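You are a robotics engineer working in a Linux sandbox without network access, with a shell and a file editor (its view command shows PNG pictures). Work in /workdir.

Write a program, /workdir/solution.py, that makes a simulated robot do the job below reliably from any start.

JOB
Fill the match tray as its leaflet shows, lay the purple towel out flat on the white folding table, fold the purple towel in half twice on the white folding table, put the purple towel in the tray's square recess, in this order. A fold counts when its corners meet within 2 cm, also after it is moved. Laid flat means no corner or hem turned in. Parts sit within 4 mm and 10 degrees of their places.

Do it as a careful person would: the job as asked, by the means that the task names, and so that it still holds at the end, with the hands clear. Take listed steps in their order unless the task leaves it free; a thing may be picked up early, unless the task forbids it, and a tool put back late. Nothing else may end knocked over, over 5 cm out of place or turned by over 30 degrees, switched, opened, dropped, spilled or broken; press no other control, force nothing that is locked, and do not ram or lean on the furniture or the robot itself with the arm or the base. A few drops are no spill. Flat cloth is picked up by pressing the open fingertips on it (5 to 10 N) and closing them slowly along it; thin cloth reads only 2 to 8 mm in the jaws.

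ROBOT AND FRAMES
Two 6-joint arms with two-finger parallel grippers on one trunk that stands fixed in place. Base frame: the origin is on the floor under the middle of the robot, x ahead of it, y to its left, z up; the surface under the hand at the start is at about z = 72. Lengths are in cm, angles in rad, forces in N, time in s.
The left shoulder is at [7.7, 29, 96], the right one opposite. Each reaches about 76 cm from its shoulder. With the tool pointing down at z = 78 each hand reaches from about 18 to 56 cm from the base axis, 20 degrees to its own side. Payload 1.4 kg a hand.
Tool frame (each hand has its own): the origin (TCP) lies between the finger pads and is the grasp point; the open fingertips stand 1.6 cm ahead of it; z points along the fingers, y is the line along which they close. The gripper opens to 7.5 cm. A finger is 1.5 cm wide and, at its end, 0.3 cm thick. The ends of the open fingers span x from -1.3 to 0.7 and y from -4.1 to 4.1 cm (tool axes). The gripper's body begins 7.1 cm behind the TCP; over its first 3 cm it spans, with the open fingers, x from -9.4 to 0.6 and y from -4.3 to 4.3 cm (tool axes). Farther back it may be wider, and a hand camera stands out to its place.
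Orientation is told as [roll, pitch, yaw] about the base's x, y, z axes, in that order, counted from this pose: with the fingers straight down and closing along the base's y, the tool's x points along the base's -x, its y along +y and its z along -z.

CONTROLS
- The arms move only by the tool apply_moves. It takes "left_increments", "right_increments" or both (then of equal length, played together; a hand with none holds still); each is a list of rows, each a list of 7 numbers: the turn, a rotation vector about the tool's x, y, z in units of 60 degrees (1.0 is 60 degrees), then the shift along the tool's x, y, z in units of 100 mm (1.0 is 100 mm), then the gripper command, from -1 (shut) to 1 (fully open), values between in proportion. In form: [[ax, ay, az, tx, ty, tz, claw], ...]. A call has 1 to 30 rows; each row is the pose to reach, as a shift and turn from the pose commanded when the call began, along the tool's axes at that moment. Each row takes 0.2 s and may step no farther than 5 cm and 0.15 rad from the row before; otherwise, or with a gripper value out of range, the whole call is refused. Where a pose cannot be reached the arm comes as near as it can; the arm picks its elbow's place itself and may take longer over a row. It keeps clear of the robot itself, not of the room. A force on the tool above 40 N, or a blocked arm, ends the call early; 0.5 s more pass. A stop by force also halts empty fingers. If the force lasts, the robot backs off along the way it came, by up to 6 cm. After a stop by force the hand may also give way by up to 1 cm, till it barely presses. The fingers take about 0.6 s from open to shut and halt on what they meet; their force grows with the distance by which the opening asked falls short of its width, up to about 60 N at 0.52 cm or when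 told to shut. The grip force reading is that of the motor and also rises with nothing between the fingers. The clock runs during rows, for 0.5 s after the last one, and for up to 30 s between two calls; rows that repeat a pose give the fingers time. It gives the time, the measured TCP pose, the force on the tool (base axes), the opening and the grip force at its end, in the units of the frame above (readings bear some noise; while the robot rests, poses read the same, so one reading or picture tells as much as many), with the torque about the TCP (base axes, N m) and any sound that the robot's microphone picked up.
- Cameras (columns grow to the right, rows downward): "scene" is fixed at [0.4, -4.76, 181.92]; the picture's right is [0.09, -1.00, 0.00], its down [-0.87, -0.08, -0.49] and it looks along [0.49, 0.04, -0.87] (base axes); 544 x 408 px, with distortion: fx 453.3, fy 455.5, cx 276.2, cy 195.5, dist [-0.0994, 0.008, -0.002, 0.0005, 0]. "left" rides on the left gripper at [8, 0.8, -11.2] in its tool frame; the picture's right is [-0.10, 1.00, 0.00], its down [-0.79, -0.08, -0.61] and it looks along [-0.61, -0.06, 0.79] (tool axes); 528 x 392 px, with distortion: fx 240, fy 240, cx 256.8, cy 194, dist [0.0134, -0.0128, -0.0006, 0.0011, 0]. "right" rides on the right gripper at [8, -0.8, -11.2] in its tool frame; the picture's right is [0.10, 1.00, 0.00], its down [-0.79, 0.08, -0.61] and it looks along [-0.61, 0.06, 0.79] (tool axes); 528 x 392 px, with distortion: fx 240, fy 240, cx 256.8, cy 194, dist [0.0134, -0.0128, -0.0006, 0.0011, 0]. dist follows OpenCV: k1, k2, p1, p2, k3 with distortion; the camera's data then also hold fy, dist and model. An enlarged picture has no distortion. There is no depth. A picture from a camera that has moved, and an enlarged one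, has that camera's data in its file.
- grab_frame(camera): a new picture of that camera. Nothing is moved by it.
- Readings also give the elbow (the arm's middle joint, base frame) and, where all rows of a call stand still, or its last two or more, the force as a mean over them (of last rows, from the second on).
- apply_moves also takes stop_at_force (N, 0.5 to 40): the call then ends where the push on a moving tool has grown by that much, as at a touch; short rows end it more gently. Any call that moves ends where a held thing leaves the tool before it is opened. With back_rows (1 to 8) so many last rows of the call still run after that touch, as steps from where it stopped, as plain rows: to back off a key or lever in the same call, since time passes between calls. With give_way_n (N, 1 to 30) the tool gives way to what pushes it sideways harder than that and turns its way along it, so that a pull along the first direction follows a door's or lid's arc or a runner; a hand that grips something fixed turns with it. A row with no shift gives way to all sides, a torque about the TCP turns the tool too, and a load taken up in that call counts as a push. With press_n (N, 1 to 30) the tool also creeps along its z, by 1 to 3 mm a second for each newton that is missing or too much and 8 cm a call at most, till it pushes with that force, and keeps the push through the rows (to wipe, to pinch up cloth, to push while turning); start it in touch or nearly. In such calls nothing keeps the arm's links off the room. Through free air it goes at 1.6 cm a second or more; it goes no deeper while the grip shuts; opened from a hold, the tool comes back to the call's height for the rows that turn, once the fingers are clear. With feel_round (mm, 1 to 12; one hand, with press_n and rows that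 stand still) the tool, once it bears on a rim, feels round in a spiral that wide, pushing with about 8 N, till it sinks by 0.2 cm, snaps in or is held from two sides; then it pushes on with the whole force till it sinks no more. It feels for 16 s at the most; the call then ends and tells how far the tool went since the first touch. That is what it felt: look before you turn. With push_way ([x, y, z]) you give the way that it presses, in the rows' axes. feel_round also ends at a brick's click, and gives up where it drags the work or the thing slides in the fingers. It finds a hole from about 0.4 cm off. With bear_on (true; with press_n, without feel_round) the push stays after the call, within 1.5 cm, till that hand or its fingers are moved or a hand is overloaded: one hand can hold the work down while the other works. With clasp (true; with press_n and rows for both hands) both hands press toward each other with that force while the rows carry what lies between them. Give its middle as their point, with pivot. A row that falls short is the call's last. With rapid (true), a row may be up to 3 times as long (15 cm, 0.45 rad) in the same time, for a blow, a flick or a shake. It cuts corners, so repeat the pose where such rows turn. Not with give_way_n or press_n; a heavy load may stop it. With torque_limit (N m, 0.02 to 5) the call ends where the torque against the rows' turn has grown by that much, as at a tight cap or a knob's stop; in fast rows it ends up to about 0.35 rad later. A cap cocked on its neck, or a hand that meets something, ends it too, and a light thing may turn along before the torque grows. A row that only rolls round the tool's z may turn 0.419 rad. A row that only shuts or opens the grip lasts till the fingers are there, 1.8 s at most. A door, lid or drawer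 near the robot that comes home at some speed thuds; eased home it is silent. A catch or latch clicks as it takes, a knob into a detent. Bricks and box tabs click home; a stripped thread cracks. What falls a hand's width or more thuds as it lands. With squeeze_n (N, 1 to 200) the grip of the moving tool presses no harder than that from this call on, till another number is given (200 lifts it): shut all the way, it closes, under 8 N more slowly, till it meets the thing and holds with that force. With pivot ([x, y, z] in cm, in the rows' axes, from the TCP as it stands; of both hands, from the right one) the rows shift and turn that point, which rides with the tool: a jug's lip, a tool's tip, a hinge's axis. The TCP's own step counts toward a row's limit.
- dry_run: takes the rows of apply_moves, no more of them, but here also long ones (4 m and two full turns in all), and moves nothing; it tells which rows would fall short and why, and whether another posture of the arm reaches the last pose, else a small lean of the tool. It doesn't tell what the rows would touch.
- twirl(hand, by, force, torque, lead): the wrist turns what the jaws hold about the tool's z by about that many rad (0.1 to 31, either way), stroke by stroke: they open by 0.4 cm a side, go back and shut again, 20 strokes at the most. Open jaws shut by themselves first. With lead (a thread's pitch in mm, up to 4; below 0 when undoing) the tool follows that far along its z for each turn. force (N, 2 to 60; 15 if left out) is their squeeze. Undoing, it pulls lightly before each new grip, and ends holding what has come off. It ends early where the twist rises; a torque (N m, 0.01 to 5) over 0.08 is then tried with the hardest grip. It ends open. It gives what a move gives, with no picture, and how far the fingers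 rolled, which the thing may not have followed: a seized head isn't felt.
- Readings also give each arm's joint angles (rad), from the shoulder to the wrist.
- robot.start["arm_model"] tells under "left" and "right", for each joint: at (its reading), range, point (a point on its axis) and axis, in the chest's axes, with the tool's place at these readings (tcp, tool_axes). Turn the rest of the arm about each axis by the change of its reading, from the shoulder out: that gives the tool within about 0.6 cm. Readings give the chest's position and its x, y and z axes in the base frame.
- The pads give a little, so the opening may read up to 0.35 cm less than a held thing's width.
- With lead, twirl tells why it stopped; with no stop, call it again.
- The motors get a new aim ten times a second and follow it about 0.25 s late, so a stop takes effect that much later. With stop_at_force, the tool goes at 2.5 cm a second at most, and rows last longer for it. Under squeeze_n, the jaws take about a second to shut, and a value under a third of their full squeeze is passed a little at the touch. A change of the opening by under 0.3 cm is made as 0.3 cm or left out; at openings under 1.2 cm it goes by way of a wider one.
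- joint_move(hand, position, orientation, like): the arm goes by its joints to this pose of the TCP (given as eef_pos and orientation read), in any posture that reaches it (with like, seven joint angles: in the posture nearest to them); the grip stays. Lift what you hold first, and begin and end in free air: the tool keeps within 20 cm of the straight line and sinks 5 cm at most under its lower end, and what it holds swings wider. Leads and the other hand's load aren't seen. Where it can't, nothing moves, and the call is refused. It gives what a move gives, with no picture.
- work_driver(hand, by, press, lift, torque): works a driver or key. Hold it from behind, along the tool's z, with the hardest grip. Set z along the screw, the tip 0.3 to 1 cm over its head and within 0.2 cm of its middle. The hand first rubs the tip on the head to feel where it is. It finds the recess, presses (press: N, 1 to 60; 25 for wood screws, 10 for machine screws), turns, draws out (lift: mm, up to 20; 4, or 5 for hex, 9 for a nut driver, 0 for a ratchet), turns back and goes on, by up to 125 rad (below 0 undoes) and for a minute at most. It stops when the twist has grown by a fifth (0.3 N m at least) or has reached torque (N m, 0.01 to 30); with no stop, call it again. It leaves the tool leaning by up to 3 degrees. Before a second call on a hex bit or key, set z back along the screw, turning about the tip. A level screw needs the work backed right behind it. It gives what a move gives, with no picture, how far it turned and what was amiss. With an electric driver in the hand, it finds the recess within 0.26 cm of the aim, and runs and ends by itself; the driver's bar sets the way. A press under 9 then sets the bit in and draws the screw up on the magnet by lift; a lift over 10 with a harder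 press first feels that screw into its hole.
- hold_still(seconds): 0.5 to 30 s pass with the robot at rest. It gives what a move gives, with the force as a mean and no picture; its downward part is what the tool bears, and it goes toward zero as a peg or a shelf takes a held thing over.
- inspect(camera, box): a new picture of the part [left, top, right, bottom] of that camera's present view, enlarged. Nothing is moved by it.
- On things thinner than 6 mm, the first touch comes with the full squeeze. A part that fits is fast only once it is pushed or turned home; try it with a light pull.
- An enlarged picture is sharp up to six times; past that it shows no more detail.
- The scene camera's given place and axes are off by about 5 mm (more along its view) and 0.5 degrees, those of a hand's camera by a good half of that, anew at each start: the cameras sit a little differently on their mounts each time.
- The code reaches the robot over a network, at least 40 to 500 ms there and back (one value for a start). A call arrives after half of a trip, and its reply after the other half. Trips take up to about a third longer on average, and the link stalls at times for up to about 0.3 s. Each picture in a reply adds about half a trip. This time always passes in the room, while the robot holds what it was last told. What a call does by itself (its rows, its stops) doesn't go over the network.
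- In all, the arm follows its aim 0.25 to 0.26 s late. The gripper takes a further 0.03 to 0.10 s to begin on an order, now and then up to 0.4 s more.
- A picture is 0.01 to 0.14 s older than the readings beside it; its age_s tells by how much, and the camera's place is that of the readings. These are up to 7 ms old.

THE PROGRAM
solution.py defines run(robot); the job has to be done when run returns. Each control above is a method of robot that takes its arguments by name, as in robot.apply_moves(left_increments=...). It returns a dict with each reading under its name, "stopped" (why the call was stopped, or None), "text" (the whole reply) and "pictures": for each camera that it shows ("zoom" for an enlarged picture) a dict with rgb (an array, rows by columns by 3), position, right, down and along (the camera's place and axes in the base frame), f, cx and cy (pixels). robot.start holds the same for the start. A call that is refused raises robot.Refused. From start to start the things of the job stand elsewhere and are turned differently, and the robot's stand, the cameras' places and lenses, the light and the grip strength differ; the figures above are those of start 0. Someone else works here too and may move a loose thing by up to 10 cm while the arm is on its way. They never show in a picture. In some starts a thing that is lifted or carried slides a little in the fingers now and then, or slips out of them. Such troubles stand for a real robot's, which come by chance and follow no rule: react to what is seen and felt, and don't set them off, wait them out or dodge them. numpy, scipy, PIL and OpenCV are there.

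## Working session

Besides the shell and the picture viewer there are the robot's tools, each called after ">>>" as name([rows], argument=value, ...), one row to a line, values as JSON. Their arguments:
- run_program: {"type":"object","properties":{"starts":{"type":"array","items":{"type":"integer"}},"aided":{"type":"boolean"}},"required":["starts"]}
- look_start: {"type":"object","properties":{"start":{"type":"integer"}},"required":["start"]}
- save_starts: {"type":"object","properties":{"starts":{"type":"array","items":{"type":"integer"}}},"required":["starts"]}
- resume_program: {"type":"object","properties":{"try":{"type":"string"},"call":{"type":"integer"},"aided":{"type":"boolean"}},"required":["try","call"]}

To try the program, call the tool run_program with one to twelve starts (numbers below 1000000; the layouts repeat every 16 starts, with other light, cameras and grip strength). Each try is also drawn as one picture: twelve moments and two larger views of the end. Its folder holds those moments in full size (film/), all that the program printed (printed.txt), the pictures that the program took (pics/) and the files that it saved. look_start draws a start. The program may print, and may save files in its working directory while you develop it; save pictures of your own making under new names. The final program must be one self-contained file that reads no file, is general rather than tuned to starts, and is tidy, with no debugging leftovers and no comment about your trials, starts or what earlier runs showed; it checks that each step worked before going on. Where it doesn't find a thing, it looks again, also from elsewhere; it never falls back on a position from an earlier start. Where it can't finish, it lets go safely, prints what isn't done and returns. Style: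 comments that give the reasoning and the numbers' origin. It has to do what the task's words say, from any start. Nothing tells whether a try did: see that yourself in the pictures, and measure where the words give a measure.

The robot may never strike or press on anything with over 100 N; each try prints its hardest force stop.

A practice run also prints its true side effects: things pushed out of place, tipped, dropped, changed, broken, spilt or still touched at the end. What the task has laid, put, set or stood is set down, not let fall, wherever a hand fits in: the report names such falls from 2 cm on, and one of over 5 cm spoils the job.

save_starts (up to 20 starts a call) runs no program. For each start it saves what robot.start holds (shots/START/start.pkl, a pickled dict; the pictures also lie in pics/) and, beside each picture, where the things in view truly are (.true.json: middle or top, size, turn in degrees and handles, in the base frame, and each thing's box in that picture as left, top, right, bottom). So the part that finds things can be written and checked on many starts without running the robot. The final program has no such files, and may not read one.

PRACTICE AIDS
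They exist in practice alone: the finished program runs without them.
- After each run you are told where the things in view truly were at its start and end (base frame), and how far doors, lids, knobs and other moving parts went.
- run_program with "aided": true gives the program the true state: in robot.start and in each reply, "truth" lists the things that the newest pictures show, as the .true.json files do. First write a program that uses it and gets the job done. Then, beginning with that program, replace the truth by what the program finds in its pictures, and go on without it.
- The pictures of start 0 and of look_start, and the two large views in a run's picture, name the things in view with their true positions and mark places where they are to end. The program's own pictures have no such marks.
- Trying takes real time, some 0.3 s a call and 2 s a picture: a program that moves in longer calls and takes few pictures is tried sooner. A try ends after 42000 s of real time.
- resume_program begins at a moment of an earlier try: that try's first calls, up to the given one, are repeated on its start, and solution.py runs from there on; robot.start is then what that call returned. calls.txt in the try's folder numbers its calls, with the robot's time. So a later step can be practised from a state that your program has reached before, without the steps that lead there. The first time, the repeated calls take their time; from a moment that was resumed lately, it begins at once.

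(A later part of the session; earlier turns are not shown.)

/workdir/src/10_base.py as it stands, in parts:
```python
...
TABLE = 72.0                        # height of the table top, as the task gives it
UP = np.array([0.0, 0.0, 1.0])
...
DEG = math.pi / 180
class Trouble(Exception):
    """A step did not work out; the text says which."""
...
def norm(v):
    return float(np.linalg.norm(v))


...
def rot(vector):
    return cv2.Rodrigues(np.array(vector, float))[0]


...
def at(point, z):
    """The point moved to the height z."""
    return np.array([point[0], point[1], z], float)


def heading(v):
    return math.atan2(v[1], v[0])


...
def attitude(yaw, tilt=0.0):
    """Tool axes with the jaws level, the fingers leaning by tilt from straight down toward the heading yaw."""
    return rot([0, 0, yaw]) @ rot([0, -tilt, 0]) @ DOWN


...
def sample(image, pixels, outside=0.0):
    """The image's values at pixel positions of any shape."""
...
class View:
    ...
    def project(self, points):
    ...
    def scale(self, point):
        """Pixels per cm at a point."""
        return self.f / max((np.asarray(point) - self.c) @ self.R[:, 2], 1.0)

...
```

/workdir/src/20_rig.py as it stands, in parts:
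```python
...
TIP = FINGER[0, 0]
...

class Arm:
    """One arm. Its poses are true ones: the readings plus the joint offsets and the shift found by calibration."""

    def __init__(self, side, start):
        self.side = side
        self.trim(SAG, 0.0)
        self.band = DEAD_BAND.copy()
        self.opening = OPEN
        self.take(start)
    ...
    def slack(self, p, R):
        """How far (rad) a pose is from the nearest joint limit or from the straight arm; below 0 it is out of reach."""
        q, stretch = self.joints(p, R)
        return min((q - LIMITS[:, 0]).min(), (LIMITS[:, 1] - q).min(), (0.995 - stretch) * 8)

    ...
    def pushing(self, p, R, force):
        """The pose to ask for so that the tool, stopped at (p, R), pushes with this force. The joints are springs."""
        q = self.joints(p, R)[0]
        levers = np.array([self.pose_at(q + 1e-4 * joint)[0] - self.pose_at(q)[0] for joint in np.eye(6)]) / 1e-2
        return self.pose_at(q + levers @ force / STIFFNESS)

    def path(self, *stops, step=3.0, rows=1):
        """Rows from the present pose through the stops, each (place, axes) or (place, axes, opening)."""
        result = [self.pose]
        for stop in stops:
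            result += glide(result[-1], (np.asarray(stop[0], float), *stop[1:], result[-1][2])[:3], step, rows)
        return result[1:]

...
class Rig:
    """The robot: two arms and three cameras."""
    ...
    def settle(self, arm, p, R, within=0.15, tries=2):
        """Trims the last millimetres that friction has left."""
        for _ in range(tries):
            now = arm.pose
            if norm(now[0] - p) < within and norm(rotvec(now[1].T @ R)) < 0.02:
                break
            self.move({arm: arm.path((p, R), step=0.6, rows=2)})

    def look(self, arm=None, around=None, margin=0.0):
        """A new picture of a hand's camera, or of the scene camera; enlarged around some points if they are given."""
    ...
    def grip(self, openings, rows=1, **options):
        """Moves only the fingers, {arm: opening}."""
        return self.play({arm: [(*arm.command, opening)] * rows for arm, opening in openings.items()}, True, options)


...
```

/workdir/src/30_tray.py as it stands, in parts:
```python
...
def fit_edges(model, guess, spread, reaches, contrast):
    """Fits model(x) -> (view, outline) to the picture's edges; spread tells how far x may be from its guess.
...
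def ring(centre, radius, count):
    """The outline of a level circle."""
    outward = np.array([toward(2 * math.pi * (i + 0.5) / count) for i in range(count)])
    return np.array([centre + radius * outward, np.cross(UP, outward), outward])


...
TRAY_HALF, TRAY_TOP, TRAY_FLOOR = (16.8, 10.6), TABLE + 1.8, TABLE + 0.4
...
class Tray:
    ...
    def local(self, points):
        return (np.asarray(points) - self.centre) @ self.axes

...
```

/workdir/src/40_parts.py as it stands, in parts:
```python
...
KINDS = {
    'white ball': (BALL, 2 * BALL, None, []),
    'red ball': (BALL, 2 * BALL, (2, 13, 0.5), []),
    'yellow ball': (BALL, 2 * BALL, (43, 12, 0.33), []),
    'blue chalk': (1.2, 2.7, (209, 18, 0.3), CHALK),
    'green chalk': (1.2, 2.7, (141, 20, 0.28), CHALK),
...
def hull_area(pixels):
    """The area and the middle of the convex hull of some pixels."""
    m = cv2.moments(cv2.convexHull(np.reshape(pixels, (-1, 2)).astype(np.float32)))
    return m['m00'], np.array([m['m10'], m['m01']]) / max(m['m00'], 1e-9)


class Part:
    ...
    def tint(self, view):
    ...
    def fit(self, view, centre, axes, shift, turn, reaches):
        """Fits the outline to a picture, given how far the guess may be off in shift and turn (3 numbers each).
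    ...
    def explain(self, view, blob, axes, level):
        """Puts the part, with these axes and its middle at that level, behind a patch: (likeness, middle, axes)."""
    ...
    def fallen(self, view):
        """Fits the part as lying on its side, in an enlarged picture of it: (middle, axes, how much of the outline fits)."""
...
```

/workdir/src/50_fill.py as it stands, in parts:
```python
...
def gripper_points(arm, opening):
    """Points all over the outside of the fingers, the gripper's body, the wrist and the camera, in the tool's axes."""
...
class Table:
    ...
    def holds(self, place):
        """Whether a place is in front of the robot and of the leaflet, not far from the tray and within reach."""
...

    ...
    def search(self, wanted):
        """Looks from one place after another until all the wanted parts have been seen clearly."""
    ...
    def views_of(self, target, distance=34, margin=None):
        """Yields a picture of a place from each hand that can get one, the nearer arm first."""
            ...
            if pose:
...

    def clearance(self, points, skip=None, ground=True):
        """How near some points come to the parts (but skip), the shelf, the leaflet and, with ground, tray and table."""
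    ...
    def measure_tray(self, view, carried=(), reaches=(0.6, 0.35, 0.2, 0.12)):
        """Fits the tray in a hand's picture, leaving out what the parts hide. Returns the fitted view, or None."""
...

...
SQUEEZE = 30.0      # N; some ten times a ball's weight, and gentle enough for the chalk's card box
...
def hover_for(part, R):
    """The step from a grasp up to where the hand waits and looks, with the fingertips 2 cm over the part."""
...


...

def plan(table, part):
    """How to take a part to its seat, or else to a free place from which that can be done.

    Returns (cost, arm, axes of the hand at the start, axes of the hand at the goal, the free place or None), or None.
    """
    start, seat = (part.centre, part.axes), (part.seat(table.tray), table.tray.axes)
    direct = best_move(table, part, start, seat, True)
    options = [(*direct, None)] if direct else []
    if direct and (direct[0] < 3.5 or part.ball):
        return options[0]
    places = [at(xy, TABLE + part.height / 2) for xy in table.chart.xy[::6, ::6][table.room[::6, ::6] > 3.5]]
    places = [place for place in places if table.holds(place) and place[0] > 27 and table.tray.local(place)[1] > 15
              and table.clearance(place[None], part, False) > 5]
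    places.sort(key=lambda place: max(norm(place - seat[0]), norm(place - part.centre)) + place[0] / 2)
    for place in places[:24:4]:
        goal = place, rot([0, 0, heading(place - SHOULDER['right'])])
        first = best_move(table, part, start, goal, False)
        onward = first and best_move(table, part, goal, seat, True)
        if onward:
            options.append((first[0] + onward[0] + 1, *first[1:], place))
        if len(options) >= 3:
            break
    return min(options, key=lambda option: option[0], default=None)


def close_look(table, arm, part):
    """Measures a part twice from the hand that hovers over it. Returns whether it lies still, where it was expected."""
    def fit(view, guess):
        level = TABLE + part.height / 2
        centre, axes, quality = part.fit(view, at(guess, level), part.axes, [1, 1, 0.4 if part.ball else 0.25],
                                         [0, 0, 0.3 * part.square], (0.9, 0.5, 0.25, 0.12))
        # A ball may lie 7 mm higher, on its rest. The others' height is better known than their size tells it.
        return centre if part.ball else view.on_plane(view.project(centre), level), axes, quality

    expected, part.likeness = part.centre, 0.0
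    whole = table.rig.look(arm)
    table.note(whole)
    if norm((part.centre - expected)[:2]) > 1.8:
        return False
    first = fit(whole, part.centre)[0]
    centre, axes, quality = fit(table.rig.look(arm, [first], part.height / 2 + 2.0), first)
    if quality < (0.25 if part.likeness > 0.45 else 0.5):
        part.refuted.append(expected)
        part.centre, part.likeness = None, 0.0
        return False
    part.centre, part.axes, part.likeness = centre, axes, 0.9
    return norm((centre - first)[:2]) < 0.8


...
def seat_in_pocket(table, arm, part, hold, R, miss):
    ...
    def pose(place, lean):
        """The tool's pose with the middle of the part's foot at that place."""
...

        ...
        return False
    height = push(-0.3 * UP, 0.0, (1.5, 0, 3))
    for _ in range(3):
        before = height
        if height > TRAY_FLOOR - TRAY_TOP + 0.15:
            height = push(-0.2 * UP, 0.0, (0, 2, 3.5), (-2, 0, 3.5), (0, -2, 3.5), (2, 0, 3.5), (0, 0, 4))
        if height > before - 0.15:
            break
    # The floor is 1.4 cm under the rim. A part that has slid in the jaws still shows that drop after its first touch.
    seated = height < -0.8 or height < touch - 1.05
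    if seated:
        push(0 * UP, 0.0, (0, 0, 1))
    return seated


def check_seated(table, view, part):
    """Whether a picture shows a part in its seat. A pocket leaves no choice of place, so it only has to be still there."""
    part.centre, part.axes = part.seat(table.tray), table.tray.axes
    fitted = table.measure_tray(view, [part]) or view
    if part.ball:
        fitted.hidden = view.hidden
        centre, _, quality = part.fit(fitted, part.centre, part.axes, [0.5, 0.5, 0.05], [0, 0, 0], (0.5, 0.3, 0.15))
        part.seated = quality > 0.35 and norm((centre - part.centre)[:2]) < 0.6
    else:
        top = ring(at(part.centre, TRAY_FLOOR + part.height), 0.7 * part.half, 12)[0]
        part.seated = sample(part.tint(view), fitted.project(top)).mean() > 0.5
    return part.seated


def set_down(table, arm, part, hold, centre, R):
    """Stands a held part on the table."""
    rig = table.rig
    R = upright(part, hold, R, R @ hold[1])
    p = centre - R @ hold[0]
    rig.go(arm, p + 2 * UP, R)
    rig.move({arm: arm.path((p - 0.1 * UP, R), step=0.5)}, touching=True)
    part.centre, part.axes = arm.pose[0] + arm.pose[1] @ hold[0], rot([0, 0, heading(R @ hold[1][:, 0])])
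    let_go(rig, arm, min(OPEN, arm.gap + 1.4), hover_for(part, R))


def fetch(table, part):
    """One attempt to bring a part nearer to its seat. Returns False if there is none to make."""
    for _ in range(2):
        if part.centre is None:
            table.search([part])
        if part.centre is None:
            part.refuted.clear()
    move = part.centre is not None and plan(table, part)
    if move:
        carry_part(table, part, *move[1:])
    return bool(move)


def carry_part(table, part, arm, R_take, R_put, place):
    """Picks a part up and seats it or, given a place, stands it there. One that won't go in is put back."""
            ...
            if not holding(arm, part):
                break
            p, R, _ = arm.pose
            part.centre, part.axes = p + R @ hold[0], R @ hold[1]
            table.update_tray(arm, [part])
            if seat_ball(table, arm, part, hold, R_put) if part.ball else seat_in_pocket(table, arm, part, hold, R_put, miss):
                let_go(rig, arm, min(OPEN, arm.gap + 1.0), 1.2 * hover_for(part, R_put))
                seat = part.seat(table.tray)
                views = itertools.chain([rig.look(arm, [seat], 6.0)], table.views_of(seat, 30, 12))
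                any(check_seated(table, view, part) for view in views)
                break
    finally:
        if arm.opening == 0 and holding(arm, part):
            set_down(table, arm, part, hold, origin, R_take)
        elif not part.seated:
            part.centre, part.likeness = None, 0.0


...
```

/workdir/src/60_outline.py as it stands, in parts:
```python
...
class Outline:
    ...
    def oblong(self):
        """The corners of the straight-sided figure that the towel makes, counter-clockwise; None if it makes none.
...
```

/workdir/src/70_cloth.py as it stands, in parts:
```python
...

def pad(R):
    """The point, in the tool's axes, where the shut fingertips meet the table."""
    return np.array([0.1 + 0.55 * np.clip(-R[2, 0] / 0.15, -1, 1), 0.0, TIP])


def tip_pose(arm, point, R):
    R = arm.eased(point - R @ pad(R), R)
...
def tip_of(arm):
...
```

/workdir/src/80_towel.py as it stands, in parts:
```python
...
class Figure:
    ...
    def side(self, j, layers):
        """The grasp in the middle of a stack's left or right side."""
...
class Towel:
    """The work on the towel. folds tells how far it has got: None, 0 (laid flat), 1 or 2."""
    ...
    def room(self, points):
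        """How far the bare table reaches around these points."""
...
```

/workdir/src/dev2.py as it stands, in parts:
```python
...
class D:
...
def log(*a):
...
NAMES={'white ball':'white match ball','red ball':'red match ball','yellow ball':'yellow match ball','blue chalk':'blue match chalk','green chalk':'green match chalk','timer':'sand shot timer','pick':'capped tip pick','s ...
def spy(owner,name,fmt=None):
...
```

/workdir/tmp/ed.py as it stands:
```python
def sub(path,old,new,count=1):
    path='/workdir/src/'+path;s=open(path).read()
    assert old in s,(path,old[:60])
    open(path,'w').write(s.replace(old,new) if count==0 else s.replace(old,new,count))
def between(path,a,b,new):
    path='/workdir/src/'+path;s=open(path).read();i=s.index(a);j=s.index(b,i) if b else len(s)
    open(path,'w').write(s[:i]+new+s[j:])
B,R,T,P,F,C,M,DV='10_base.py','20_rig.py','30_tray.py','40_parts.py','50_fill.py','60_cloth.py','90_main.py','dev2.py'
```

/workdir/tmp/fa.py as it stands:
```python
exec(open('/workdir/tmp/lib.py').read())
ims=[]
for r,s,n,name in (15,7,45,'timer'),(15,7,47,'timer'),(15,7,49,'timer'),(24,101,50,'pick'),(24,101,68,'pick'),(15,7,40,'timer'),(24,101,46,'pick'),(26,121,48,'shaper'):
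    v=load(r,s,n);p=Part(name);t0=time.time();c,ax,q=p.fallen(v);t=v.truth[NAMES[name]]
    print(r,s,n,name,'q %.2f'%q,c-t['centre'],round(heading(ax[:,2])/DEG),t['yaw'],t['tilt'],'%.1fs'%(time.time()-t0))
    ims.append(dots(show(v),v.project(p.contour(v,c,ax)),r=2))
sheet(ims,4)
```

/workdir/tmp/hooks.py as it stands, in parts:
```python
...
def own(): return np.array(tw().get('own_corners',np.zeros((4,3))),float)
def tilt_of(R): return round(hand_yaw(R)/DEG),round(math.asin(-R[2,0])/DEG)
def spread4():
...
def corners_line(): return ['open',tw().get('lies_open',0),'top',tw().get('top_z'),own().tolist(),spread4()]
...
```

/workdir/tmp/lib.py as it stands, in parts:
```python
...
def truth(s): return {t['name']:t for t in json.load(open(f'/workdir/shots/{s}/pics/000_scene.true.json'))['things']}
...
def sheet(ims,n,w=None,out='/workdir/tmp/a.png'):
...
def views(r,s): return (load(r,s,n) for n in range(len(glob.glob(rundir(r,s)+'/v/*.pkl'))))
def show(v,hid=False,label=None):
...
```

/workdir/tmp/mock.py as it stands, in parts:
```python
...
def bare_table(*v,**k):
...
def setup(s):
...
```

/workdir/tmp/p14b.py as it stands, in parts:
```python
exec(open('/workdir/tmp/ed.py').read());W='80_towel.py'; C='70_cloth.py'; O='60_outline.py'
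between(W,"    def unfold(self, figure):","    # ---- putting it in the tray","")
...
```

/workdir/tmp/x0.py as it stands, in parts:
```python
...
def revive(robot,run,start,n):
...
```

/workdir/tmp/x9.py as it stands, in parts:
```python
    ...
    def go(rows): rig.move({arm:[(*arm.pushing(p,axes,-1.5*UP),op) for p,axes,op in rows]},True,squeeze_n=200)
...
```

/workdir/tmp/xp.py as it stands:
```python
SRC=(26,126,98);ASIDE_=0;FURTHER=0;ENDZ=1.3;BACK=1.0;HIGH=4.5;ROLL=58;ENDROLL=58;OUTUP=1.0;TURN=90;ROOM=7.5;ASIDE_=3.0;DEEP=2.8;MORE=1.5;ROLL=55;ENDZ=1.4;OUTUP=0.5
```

View /workdir/tmp/a.png

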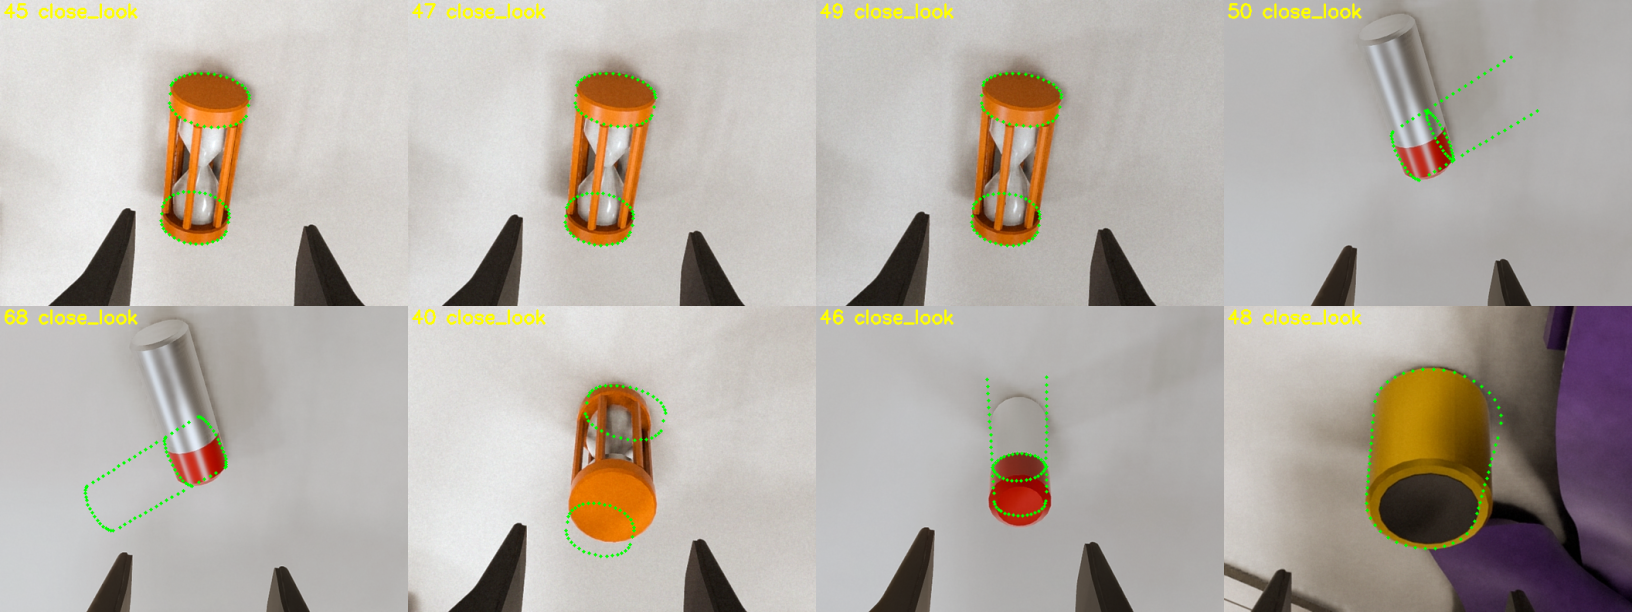

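```bash
cd /workdir && cat > tmp/p1.py <<'E'
exec(open('/workdir/tmp/ed.py').read())
between(P,'''    def fallen(self, view):''','''    def pale_sightings''','''    def fallen(self, view):
        """Fits the part as lying on its side near where it was seen: (middle, axes, how much of the outline fits)."""
        blobs = [blob for blob in self.blobs(view, view.hidden)
                 if norm(hull_area(blob)[1] - view.project(self.centre)) < 2.5 * view.scale(self.centre)]
        if not blobs:
            return None, None, 0.0
        guesses = (self.explain(view, np.concatenate(blobs), attitude(turn * DEG, 90 * DEG), TABLE + self.half)[1:]
                   for turn in range(0, 360, 8))
        return max((self.fit(view, *guess, [0.3, 0.3, 0.2], [0, 0, 0.1], (0.35, 0.15)) for guess in guesses),
                   key=lambda fit: fit[2])

''')
E
python3 tmp/p1.py && sed -i 's/p=Part(name);t0/p=Part(name);p.centre=v.on_plane(v.size\/2,TABLE+p.height\/2);t0/' tmp/fa.py && python3 tmp/fa.py
```

```text
15 7 45 timer q 0.76 [ 0.12  0.07 -0.22] -136 -46.0 90 0.9s
15 7 47 timer q 0.76 [ 0.03  0.17 -0.17] -136 -46.0 90 0.8s
15 7 49 timer q 0.76 [-0.03  0.21 -0.14] -136 -46.0 90 0.8s
24 101 50 pick q 0.49 [ 0.49  1.27 -2.78] 81 -8.0 90 1.0s
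24 101 68 pick q 0.51 [ 0.53  1.36 -2.94] 81 -8.0 90 1.0s
15 7 40 timer q 0.32 [ 1.25  1.82 -3.24] 43 -110.0 0 0.8s
24 101 46 pick q 0.43 [-0.6  -0.93  0.52] 54 61.0 0 1.0s
26 121 48 shaper q 0.65 [ 0.11  0.39 -0.04] 44 -91.0 0 1.1s
```

View /workdir/tmp/a.png

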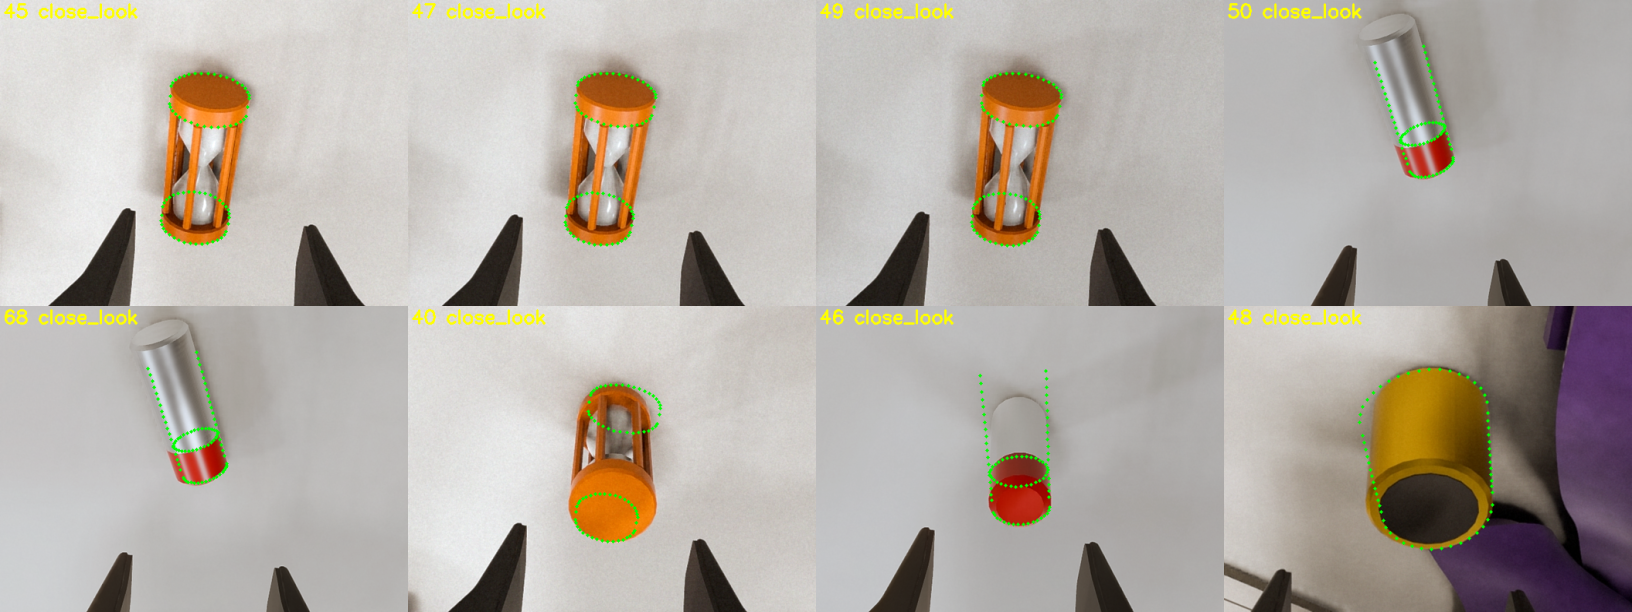

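```bash
cd /workdir && sed -i 's/\[0.3, 0.3, 0.2\], \[0, 0, 0.1\], (0.35, 0.15))/[0.3, 0.3, 0.01], [0, 0, 0.1], (0.35, 0.15))/' src/40_parts.py && python3 tmp/fa.py; python3 - <<'E'
import re,glob
import numpy as np
Q={}
for f in glob.glob('/workdir/runs/02[46]_*/dev.txt')+glob.glob('/workdir/runs/015_*/dev.txt'):
    L=open(f).read().split('\n')
    for a,b in zip(L,L[1:]):
        m=re.search(r'pfit (.*) q (\S+)',a)
        if m and 'close_look' in b: Q.setdefault(m.group(1),[]).append(float(m.group(2)))
for k,v in Q.items(): print(k,np.sort(v)[:16],np.median(v),len(v))
E
```

```text
15 7 45 timer q 0.71 [ 0.06  0.01 -0.06] 44 -46.0 90 0.9s
15 7 47 timer q 0.72 [-0.02  0.11 -0.05] -136 -46.0 90 0.8s
15 7 49 timer q 0.71 [-0.06  0.17 -0.05] -136 -46.0 90 0.8s
24 101 50 pick q 0.42 [-0.07 -0.07 -0.02] 82 -8.0 90 0.9s
24 101 68 pick q 0.40 [-0.07 -0.04 -0.02] 82 -8.0 90 0.9s
15 7 40 timer q 0.17 [ 0.68  1.18 -1.3 ] 62 -110.0 0 0.7s
24 101 46 pick q 0.34 [ 1.11  2.87 -1.3 ] -84 61.0 0 1.0s
26 121 48 shaper q 0.65 [ 0.16  0.43 -0.1 ] 44 -91.0 0 1.0s
white ball [0.771 0.771 0.771 0.792 0.792 0.812 0.812 0.833 0.833 0.833 0.854 0.854
 0.854 0.854 0.875 0.917] 0.9375 34
red ball [0.396 0.521 0.562 0.583 0.625 0.646 0.667 0.667 0.667 0.688 0.688 0.708
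 0.729 0.75  0.75  0.75 ] 0.771 35
yellow ball [0.458 0.562 0.562 0.625 0.646 0.646 0.708 0.708 0.729 0.729 0.75  0.771
 0.771 0.771 0.792 0.812] 0.812 34
blue chalk [0.    0.667 0.692 0.716 0.723 0.757 0.769 0.785 0.797 0.8   0.815 0.815
 0.815 0.831 0.846 0.846] 0.862 40
green chalk [0.703 0.708 0.723 0.723 0.738 0.769 0.769 0.769 0.784 0.785 0.785 0.8
 0.8   0.8   0.815 0.815] 0.842 38
timer [0.    0.    0.158 0.171 0.197 0.211 0.224 0.237 0.25  0.25  0.263 0.263
 0.276 0.329 0.526 0.605] 0.671 52
pick [0.08  0.08  0.08  0.092 0.092 0.092 0.092 0.103 0.115 0.115 0.115 0.115
 0.126 0.494 0.575 0.58 ] 0.644 47
shaper [0.548 0.581 0.581 0.661 0.677 0.726 0.774 0.79  0.79  0.79  0.839 0.871
 0.871 0.871 0.887 0.887] 0.887 32
```

```bash
cd /workdir && cat > tmp/p1.py <<'E'
exec(open('/workdir/tmp/ed.py').read())
W='80_towel.py'; C='70_cloth.py'; O='60_outline.py'
# pad moves to the rig section
sub(C,'''def pad(R):
    """The point, in the tool's axes, where the shut fingertips meet the table."""
    return np.array([0.1 + 0.55 * np.clip(-R[2, 0] / 0.15, -1, 1), 0.0, TIP])


''','')
sub(R,'''class Arm:''','''def pad(R):
    """The point, in the tool's axes, where the shut fingertips meet the table."""
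    return np.array([0.1 + 0.55 * np.clip(-R[2, 0] / 0.15, -1, 1), 0.0, TIP])


class Arm:''')
sub(F,'''def plan(table, part):''','''def free_places(table, part):
    """Places on the bare table where a part could stand, those on its way to its seat first."""
    seat = part.seat(table.tray)
    places = [at(xy, TABLE + part.height / 2) for xy in table.chart.xy[::6, ::6][table.room[::6, ::6] > 3.5]]
    places = [place for place in places if table.holds(place) and place[0] > 27 and table.tray.local(place)[1] > 15
              and table.clearance(place[None], part, False) > 5]
    return sorted(places, key=lambda place: max(norm(place - seat), norm(place - part.centre)) + place[0] / 2)


def plan(table, part):''')
between(F,'''    places = [at(xy, TABLE + part.height / 2) for xy in table.chart.xy[::6, ::6][table.room[::6, ::6] > 3.5]]
    places = [place for place in places if table.holds(place) and place[0] > 27 and table.tray.local(place)[1] > 15
              and table.clearance(place[None], part, False) > 5]
    places.sort(''','''        goal = place, rot(''','''    for place in free_places(table, part)[:24:4]:
''')
sub(F,'''    centre, axes, quality = fit(table.rig.look(arm, [first], part.height / 2 + 2.0), first)
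''','''    near = table.rig.look(arm, [first], part.height / 2 + 2.0)
    centre, axes, quality = fit(near, first)
    if quality < 0.45 and not (part.ball or part.square):   # a standing part fits by half or more, a fallen one by a third
        *pose, better = part.fallen(near)
        if better > max(0.3, quality + 0.1):
            (part.centre, part.axes), part.likeness = pose, 0.9
            return False
''')
sub(F,'''def fetch(table, part):''','''def plan_standing(table, part):
    """How to stand a fallen part up again: (arm, the hand's pose to take it, its pose to set it down), or None.

    The hand takes it across, near its top, and tilts as far as the table allows at both ends: by 84 degrees in all.
    """
    def roomy(arm, p, R):
        shape = gripper_points(arm, 2 * part.half + 1.6)
        body = p + shape @ R.T
        return (min(arm.slack(p, R), arm.slack(p + hover_for(part, R), R)) > 0.03
                and min(table.clearance(body, part, False), table.clearance(body[shape[:, 2] < -4], part) - 0.5) > 0.4)

    tops = part.axes[:, 2], -part.axes[:, 2]     # the timer alone may stand on either end
    for arm, top, tilt in itertools.product(table.rig.arms.values(), tops[:1 + (part.name == 'timer')], (45, -30)):
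        R = attitude(heading(-tilt * top), tilt * DEG)
        p = at(part.centre + (part.height / 2 - 1.3) * top, TABLE + 0.1) - R @ pad(R)
        if roomy(arm, p, R):
            for place, turn in itertools.product(free_places(table, part)[:60:3], range(0, 360, 20)):
                last = attitude(turn * DEG, (tilt - math.copysign(84, tilt)) * DEG)
                goal = place - last @ R.T @ (part.centre - p)
                if roomy(arm, goal, last):
                    return arm, (p, R), (goal, last)
    return None


def stand_up(table, part, arm, take, put):
    """Stands a fallen part on the table, pressing lightly, which rights it by the last degrees."""
    rig, opening = table.rig, 2 * part.half + 1.6
    for (p, R), gap in (take, 0.0), (put, opening):
        hover = hover_for(part, R)
        if rig.go(arm, p + hover, R, None if gap else opening):
            break
        rig.move({arm: arm.path((p + 0.3 * hover, R), step=1.3)})
        rig.settle(arm, p + 0.3 * hover, R)
        rig.move({arm: arm.path((p, R), arm.pushing(p, R, -1.5 * UP), step=0.4, rows=2)}, touching=True)
        rig.grip({arm: gap}, 2, squeeze_n=SQUEEZE)
        rig.move({arm: arm.path((p + hover, R), step=1.0)}, touching=True)
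    part.centre, part.likeness = None, 0.0


def fetch(table, part):''')
sub(F,'''    move = part.centre is not None and plan(table, part)
    if move:
        carry_part(table, part, *move[1:])
    return bool(move)
''','''    if part.centre is None:
        return False
    if part.axes[2, 2] < 0.5:
        move = plan_standing(table, part)
        if move:
            stand_up(table, part, *move)
    elif move := plan(table, part):
        carry_part(table, part, *move[1:])
    return bool(move)
''')
E
python3 tmp/p1.py && cat > tmp/su.py <<'E'
exec(open('/workdir/tmp/mock.py').read().split("if __name__=='__main__'")[0])
for s in 0,5:
    tw=setup(s);table=tw.table;table.chart,table.room=bare_table()
    part=table.parts[6];part.seated=False
    for xy in (27,0),(35,0),(45,0),(55,0),(35,-10),(50,-12),(35,15),(50,15):
        part.centre=at(xy,TABLE+part.half);o=''
        for yaw in range(0,360,20):
            part.axes=attitude(yaw*DEG,90*DEG);m=plan_standing(table,part)
            o+='.' if not m else (m[0].side[0].upper() if m[1][1][2,0]<0 else m[0].side[0])
        print(s,xy,o)
E
time python3 tmp/su.py
```

```text
0 (27, 0) ..LLLLL.....RRRRR.
0 (35, 0) ...LLLLLLLLLRRRR..
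0 (45, 0) ...LLLLLLLLLRRRR..
0 (55, 0) .....LLLLLLRRR....
0 (35, -10) ...LLLLLLLL.......
0 (50, -12) .....LLLLL........
0 (35, 15) ....LLLLLLLLLRRR..
0 (50, 15) ....LLLLLLLLLR....
5 (27, 0) ..LLLLL.....RRRRR.
5 (35, 0) ...LLLLLLLLLRRRR..
5 (45, 0) ...LLLLLLLLLRRRR..
5 (55, 0) .....LLLLLLRRR....
5 (35, -10) ...LLLLLLLLR......
5 (50, -12) .....LLLLLR.......
5 (35, 15) ....LLLLLLLLLRRR..
5 (50, 15) ....LLLLLLLLLR....
real	0m7.768s
user	0m7.639s
sys	0m0.142s
```

```bash
cd /workdir && cat > tmp/p1.py <<'E'
exec(open('/workdir/tmp/ed.py').read())
between(F,'''def plan_standing(table, part):''','''def stand_up(''','''def plan_standing(table, part):
    """How to stand a fallen part up again: (arm, the hand's pose to take it, its pose to set it down), or None.

    The hand takes it across, near its top, and tilts as far as the table allows at both ends, by 80 degrees or more.
    Where no arm can do that, the part is first laid down with its top toward the robot.
    """
    def roomy(arm, p, R):
        shape = gripper_points(arm, 2 * part.half + 1.6)
        body = p + shape @ R.T
        return (min(arm.slack(p, R), arm.slack(p + hover_for(part, R), R)) > 0.03
                and min(table.clearance(body, part, False), table.clearance(body[shape[:, 2] < -4], part) - 0.5) > 0.4)

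    tops = (part.axes[:, 2], -part.axes[:, 2])[:1 + (part.name == 'timer')]    # the timer may stand on either end
    for (tilt, after), arm, top in itertools.product(((45, -39), (-30, 50), (-1, -1)), table.rig.arms.values(), tops):
        R = attitude(heading(-tilt * top), tilt * DEG)
        p = at(part.centre + (part.height / 2 - 1.3) * top, TABLE + 0.1) - R @ pad(R)
        places = free_places(table, part)[:60:3] if roomy(arm, p, R) else []
        for place, turn in itertools.product(places, range(0, 360, 20)):
            last = attitude(turn * DEG, after * DEG)
            goal = (at(place, part.centre[2]) if tilt == after else place) - last @ R.T @ (part.centre - p)
            if (tilt != after or math.cos(turn * DEG) < -0.3) and roomy(arm, goal, last):
                return arm, (p, R), (goal, last)
    return None


''')
E
python3 tmp/p1.py && sed -i "s/if not m else (m\[0\].side\[0\].upper() if m\[1\]\[1\]\[2,0\]<0 else m\[0\].side\[0\])/if not m else ('t' if abs(m[1][1][2,0])<.1 else m[0].side[0].upper() if m[1][1][2,0]<0 else m[0].side[0])/" tmp/su.py && time python3 tmp/su.py
```

```text
0 (27, 0) llLLLLL.....RRRRRr
0 (35, 0) ttlLLLLLLLLLRRRRrt
0 (45, 0) .ttLLLLLLLLLRRRRtt
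0 (55, 0) .....LLLLLLRRR....
0 (35, -10) ttlLLLLLLLLtt.tttt
0 (50, -12) ...ttLLLLL.....ttt
0 (35, 15) llllLLLLLLLLLRRRtt
0 (50, 15) ttttLLLLLLLLLRtttt
5 (27, 0) llLLLLL.....RRRRRr
5 (35, 0) ttlLLLLLLLLLRRRRrt
5 (45, 0) .ttLLLLLLLLLRRRRtt
5 (55, 0) .....LLLLLLRRR....
5 (35, -10) ttlLLLLLLLLRt.rrrr
5 (50, -12) ...ttLLLLLR...tttt
5 (35, 15) llllLLLLLLLLLRRRtt
5 (50, 15) ttttLLLLLLLLLRtttt
real	0m6.619s
user	0m6.229s
sys	0m0.236s
```

```bash
cd /workdir && cat > tmp/p1.py <<'E'
exec(open('/workdir/tmp/ed.py').read())
sub(F,'''    # The floor is 1.4 cm under the rim. A part that has slid in the jaws still shows that drop after its first touch.
    seated = height < -0.8 or height < touch - 1.05
''','''    # The floor is 1.4 cm under the rim. A part that has slid in the jaws still shows that drop after its first touch;
    # but so does one that has turned in them, and a picture has to tell which it is.
    seated = height < -0.9 or height < touch - 1.05 and check_seated(table, rig.look(arm, [mouth], 6.0), part)
''')
between(F,'''def check_seated(table, view, part):''','''def set_down(''','''def check_seated(table, view, part):
    """Whether a picture shows a part in its seat. In a pocket, a part that leans or stands proud shows its top elsewhere."""
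    part.centre, part.axes = part.seat(table.tray), table.tray.axes
    fitted = table.measure_tray(view, [part]) or view
    fitted.hidden = view.hidden
    if part.ball:
        centre, _, quality = part.fit(fitted, part.centre, part.axes, [0.5, 0.5, 0.05], [0, 0, 0], (0.5, 0.3, 0.15))
        part.seated = quality > 0.35 and norm((centre - part.centre)[:2]) < 0.6
    else:
        half, _, height, _ = part.prisms[0]
        top = at(part.centre, TRAY_FLOOR + height)
        rim = oblong(top, (half, half), 0.25, table.tray.yaw) if part.square else ring(top, half, 36)
        shift, quality = fit_edges(lambda x: (fitted, [rim[0] + at(x, 0), *rim[1:]]), np.zeros(2), np.full(2, 0.3),
                                   (0.25, 0.15, 0.1), lambda inner, outer, _: np.linalg.norm(inner - outer, axis=-1))
        coloured = sample(part.tint(view), fitted.project(ring(top, 0.7 * half, 12)[0])).mean() > 0.5
        part.seated = coloured and quality > 0.33 and norm(shift) < 0.35
    return part.seated


''')
sub(F,'''                views = itertools.chain([rig.look(arm, [seat], 6.0)], table.views_of(seat, 30, 12))
                any(check_seated(table, view, part) for view in views)
                break
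''','''                for view in itertools.chain([rig.look(arm, [seat], 6.0)], table.views_of(seat, 30, 12)):
                    if check_seated(table, view, part):
                        break
                break
''')
E
python3 tmp/p1.py && cat > tmp/e9.py <<'E'

CLOSE=False
_cs=corner_spread
def corner_spread(view,corner,diagonal,layers):
    r=_cs(view,corner,diagonal,layers);o=own();o=o[np.argsort(np.linalg.norm((o-corner)[:,:2],axis=1))[:layers]]
    log('   corner_spread',layers,r,'true',cdist(o[:,:2],o[:,:2]).max());return r
spy(Towel,'corners_meet')
spy(G,'plan_standing',lambda r,t,p:[p.name,p.centre,p.axes[:,2],r and (r[0].side,r[1][0],tilt_of(r[1][1]),r[2][0],tilt_of(r[2][1]))])
spy(G,'stand_up',lambda r,t,p,*a:[D.truth.get(NAMES[p.name])])
CAP=1000
_see9=Towel.see
def _s9(self):
    if D.time>CAP and self.folds is None or D.time>CAP+100: raise Trouble('dev cap')
    return _see9(self)
Towel.see=_s9
_fetch9=fetch
def fetch(table,part):
    if D.time>CAP-300: raise Trouble('dev cap')
    return _fetch9(table,part)
_run=run
def run(robot):
    try: _run(robot)
    except Exception as e:
        log(_tb.format_exc()); print('error',repr(e))
    D.rig.look();log('FINAL CORNERS',*corners_line());print(spread4())
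E
cat tmp/x0.py tmp/xv.sh; grep -n "" runs/015_start7/calls.txt | awk -F'[ :]+' '$0 ~ /27[3-9]\./' | head; grep -n "" runs/024_start101/calls.txt | awk '$0 ~ /32[4-9]\./' | head
```

```text
# ---- resume harness
def revive(robot,run,start,n):
    class F: pass
    f=F();f.start=_pk.load(open('/workdir/shots/%d/start.pkl'%start,'rb'));f.Refused=robot.Refused
    rig=Rig(f);rig.robot=_Spy(robot)
    d=_pk.load(open('/workdir/runs/%03d_start%d/v/%03d.pkl'%(run,start,n),'rb'));assert d['cam']=='scene'
    rig.scene.c,rig.scene.R=d['c'],d['R']
    for s,a in rig.arms.items():
        for k in('offset','shift','eye','eye_axes','opening'): setattr(a,k,d['arms'][s][k])
    rig.take(rig.robot.hold_still(seconds=0.5))
    for a in rig.arms.values(): a.command=forward(a.side,a.read);rig.renew(a)
    t=d['truth']['wooden match tray'];tray=Tray(*t['centre'][:2],(t['yaw']+90)*DEG);table=Table(rig,tray)
    for p in table.parts: p.centre,p.axes,p.seated=p.seat(tray),tray.axes,True
    w=Towel.__new__(Towel);w.table,w.rig=table,rig;w.hands=dict(zip(rig.arms.values(),(1,-1)));w.tried=[];w.folds=None
    w.chart=Chart((10,-70),(75,80),.5);w.bare=np.full(w.chart.xy.shape[:2],9,"f4");w.middle=at(d['truth']['purple towel']['centre'],TABLE);w.site=Figure.upright(w.middle,TOWEL/2,0.)
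    return w
def peek(rig,label,arm=None,point=None):
    D.tag=label
    if arm: rig.look(arm,[tip_of(arm) if point is None else point],7)
    else: rig.look()
    D.tag='';log('PEEK',label,own().tolist())
    return own()
def run(robot):
    try: experiment(robot)
    except Exception as e: log(_tb.format_exc());print('error',repr(e))
#!/bin/bash
# usage: xv.sh file "assignments"
echo "SRC=(26,126,98);ASIDE_=0;FURTHER=0;ENDZ=1.3;BACK=1.0;HIGH=4.5;ROLL=58;ENDROLL=58;OUTUP=1.0;$2" > tmp/xp.py
./build.sh src/[1-9]0_*.py src/dev2.py tmp/hooks.py tmp/x0.py tmp/xp.py tmp/$1
145:145 273.6 s apply_moves
146:146 275.1 s apply_moves
147:147 278.9 s apply_moves
591:591 1275.1 s apply_moves
592:592 1275.4 s grab_frame
593:593 1279.3 s apply_moves
173:173 324.8 s apply_moves
174:174 326.4 s apply_moves
586:586 1327.0 s apply_moves
```

```bash
cd /workdir && cat > tmp/x10.py <<'E'
spy(G,'plan_standing',lambda r,t,p:['RES',p.name,p.centre,p.axes[:,2],r and (r[0].side,r[1][0],tilt_of(r[1][1]),r[2][0],tilt_of(r[2][1]))])
_grip=Rig.grip
def _g(self,openings,*a,**k):
    r=_grip(self,openings,*a,**k)
    if _sys._getframe(1).f_code.co_name=='stand_up':
        arm=list(openings)[0];D.tag='stand';self.look(arm,[arm.pose[0]],5);D.tag='';log('RES grip',arm.gap,arm.force,tip_of(arm),D.truth[NAMES[PART]])
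    return r
Rig.grip=_g
def experiment(robot):
    w=revive(robot,*SRC);table=w.table;k=list(KINDS).index(PART)
    for i,p in enumerate(table.parts):
        p.likeness=1.
        if i>=k: p.centre,p.axes,p.seated,p.likeness=None,None,False,0.
    part=table.parts[k];table.search(table.parts)
    for _ in range(5):
        log('RES fetch',fetch(table,part),part.seated)
        if part.seated: break
E
tmp/xv.sh x10.py "SRC=(24,101,47);PART='pick'"; ls shots | tr '\n' ' '
```

```text
0 1 10 11 12 126 13 14 15 2 3 4 5 6 7 8 9 
```

>>> save_starts(starts=[101])

```text
shots/101: start.pkl, pics/000_scene.true.json, pics/000_right.true.json, pics/000_left.true.json
```

>>> resume_program(try="024_start101", call=174, aided=true)

```text
start 101: the program ran to its end; ended at 428 s after 52 calls; force stops 0; side effects: none; picture: runs/041_start101/film.png
truly, at the start (base frame, cm): red match ball middle [21.0, -11.0, 75.8], turned -90.0 degrees; yellow match ball middle [28.7, -18.0, 75.1], turned 3.0 degrees; white match ball middle [43.7, -10.0, 75.1], turned -14.0 degrees; blue match chalk middle [18.2, 7.3, 73.3], turned -127.0 degrees; green match chalk middle [24.4, -0.5, 73.3], turned 61.0 degrees; sand shot timer middle [35.4, -17.7, 74.5], turned -98.0 degrees; capped tip pick middle [30.8, 1.4, 74.1], turned 61.0 degrees; round tip shaper middle [42.4, -18.8, 73.5], turned -80.0 degrees; purple towel middle [53.7, -7.1, 73.9], its own corners [[48.2, -7.6, 72.4], [53.3, -16.6, 72.5], [58.4, -14.7, 72.3], [57.6, 4.3, 72.8]], 36% lying open; white folding table top [49.0, 25.0, 72.0], turned -90.0 degrees; tray's square recess top [28.0, -34.9, 72.4], turned -90.0 degrees; black ball rest middle [29.0, -11.0, 72.6], turned -90.0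 degrees; wooden match tray middle [34.5, -34.9, 72.9], turned -90.0 degrees
truly, at the end (base frame, cm): red match ball middle [41.3, -34.9, 75.9], turned 178.0 degrees; yellow match ball middle [41.3, -41.9, 75.9], turned -102.0 degrees; white match ball middle [41.3, -27.9, 75.9], turned -52.0 degrees; blue match chalk middle [48.4, -26.5, 73.7], turned -90.0 degrees; green match chalk middle [48.4, -30.8, 73.7], turned -91.0 degrees; sand shot timer middle [48.3, -35.1, 74.9], turned -156.0 degrees; capped tip pick middle [37.5, -17.3, 72.8], turned -64.0 degrees; round tip shaper middle [42.4, -18.8, 73.5], turned -80.0 degrees; purple towel middle [53.7, -7.1, 73.9], its own corners [[48.2, -7.6, 72.4], [53.3, -16.6, 72.5], [58.4, -14.7, 72.3], [57.6, 4.3, 72.8]], 36% lying open; white folding table top [49.0, 25.0, 72.0], turned -90.0 degrees; tray's square recess top [28.0, -34.9, 72.4], turned -90.0 degrees; black ball rest middle [29.0, -11.0, 72.6], turned -90.0 degrees; wooden match tray middle [34.5, -34.9, 72.9], turned -90.0 degrees; green t-shirt middle [31.9, 57.0, 75.5], its own corners (two of the hem, then the upper outer ends) [[23.8, 57.5, 72.2], [31.4, 59.3, 72.1], [33.5, 47.2, 72.1], [25.8, 64.3, 72.3]], the middle of its top edge [41.1, 51.7, 72.2], 17% lying open; match tray leaflet middle [73.8, -26.5, 85.3], turned -91.0 degrees; folded green t-shirt middle [32.3, 86.5, 75.1], turned -89.0 degrees
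```

```bash
cd /workdir; cut -c1-260 runs/041_start101/dev.txt; python3 - <<'E'
exec(open('/workdir/tmp/lib.py').read())
V=list(views(41,101));sheet([show(v) for v in V[:16]],4)
E
```

```text
[ 326.4  768 p0] STOPPED stopped in row 5 (right hand): the held thing left the tool; the commanded pose is now the measured one
[ 336.1  798 p2] search [('white ball', 1.0, 0.0), ('red ball', 1.0, 0.0), ('yellow ball', 1.0, 0.0), ('blue chalk', 1.0, 0.1), ('green chalk', 1.0, 0.1), ('timer', 1.0, 0.0), ('pick', np.float64(0.68), 1.5), ('shaper', np.float64(0.84), 0.1)]
[ 336.1  798 p2] plan pick cost 0.491 right take yaw/tilt 60.0 8.0 seat put -60.0 8.0
[ 345.2  816 p3]    pfit pick q 0.218 d [ 0.   -0.6  -0.24]
[ 345.2  818 p4]    pfit pick q 0.08 d [ 0.04  0.31 -0.58]
[ 345.2  819 p4] close_look False [30.97  3.33 72.78] vs truth [-0.03 -0.07 -0.02]
[ 345.2  819 p4] take_part None gap 3.19
[ 345.2  819 p4] RES fetch True False
[ 345.2  819 p4] plan_standing RES pick [30.97  3.33 72.78] [ 0.14  0.99 -0.  ] ('left', array([31.18,  4.79, 73.69]), (-98, 45), array([ 34.38, -18.35,  75.66]), (60, -39))
[ 369.7  865 p5] RES grip 1.49 [0.12 0.51 3.48] [31.12  4.31 71.99] {'name': 'capped tip pick', 'centre': [31.2, 3.3, 72.8], 'size': [1.6, 1.6, 4.2], 'yaw': -8.0, 'tilt': 90, 'foot_top_z': [71.8, 73.8]}
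[ 388.8  914 p6] RES grip 3.19 [-0.59  0.38 -0.1 ] [ 34.24 -19.04  74.27] {'name': 'capped tip pick', 'centre': [34.3, -19.0, 74.1], 'size': [1.6, 1.6, 4.2], 'yaw': -132.0, 'tilt': 0, 'foot_top_z': [72.0, 76.2]}
[ 391.1  918 p6] RES fetch True False
[ 397.9  930 p6] PLAY STOP fell short [('left', array([20.28, 55.58, 92.06]), array([19.96, 54.46, 97.37]))]
[ 397.9  934 p8] search [('pick', np.float64(0.61), 0.0)]
[ 397.9  934 p8] plan pick cost 0.494 right take yaw/tilt 15.0 8.0 seat put -60.0 8.0
[ 406.4  950 p9]    pfit pick q 0.667 d [ 0.65  0.22 -1.1 ]
[ 406.4  951 p10]    pfit pick q 0.667 d [ 0.21  0.1  -0.36]
[ 406.4  951 p10] close_look True [ 34.15 -19.03  74.1 ] vs truth [-0.15 -0.03  0.  ]
[ 412.2  963 p10] take_part [-0.01 -0.    1.79] gap 1.51
[ 413.8  967 p10] STOPPED stopped in row 5 (right hand): the held thing left the tool; the commanded pose is now the measured one
[ 413.8  967 p10] PLAY STOP stopped in row 5 (right hand): the held thing left the tool; the commanded pose is now the measured one [('right', array([ 34.5 , -19.32,  84.91]), array([ 47.89, -39.  ,  84.54]))]
[ 413.8  967 p10] RES fetch True False
[ 418.6  979 p12] search [('pick', np.float64(0.62), 1.4)]
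[ 418.6  979 p12] plan pick cost 0.503 right take yaw/tilt 15.0 8.0 seat put -60.0 8.0
[ 426.6  993 p13]    pfit pick q 0.333 d [ 0.03 -0.62 -0.45]
[ 426.6  995 p14]    pfit pick q 0.218 d [ 0.17  0.12 -0.34]
[ 426.6  996 p14] close_look False [ 37.49 -17.28  72.78] vs truth [-0.01  0.02 -0.02]
[ 426.6  996 p14] take_part None gap 3.19
[ 426.6  996 p14] RES fetch True False
[ 426.6  996 p14] plan_standing RES pick [ 37.49 -17.28  72.78] [ 0.9   0.44 -0.  ] None
[ 426.6  996 p14] RES fetch False False
```

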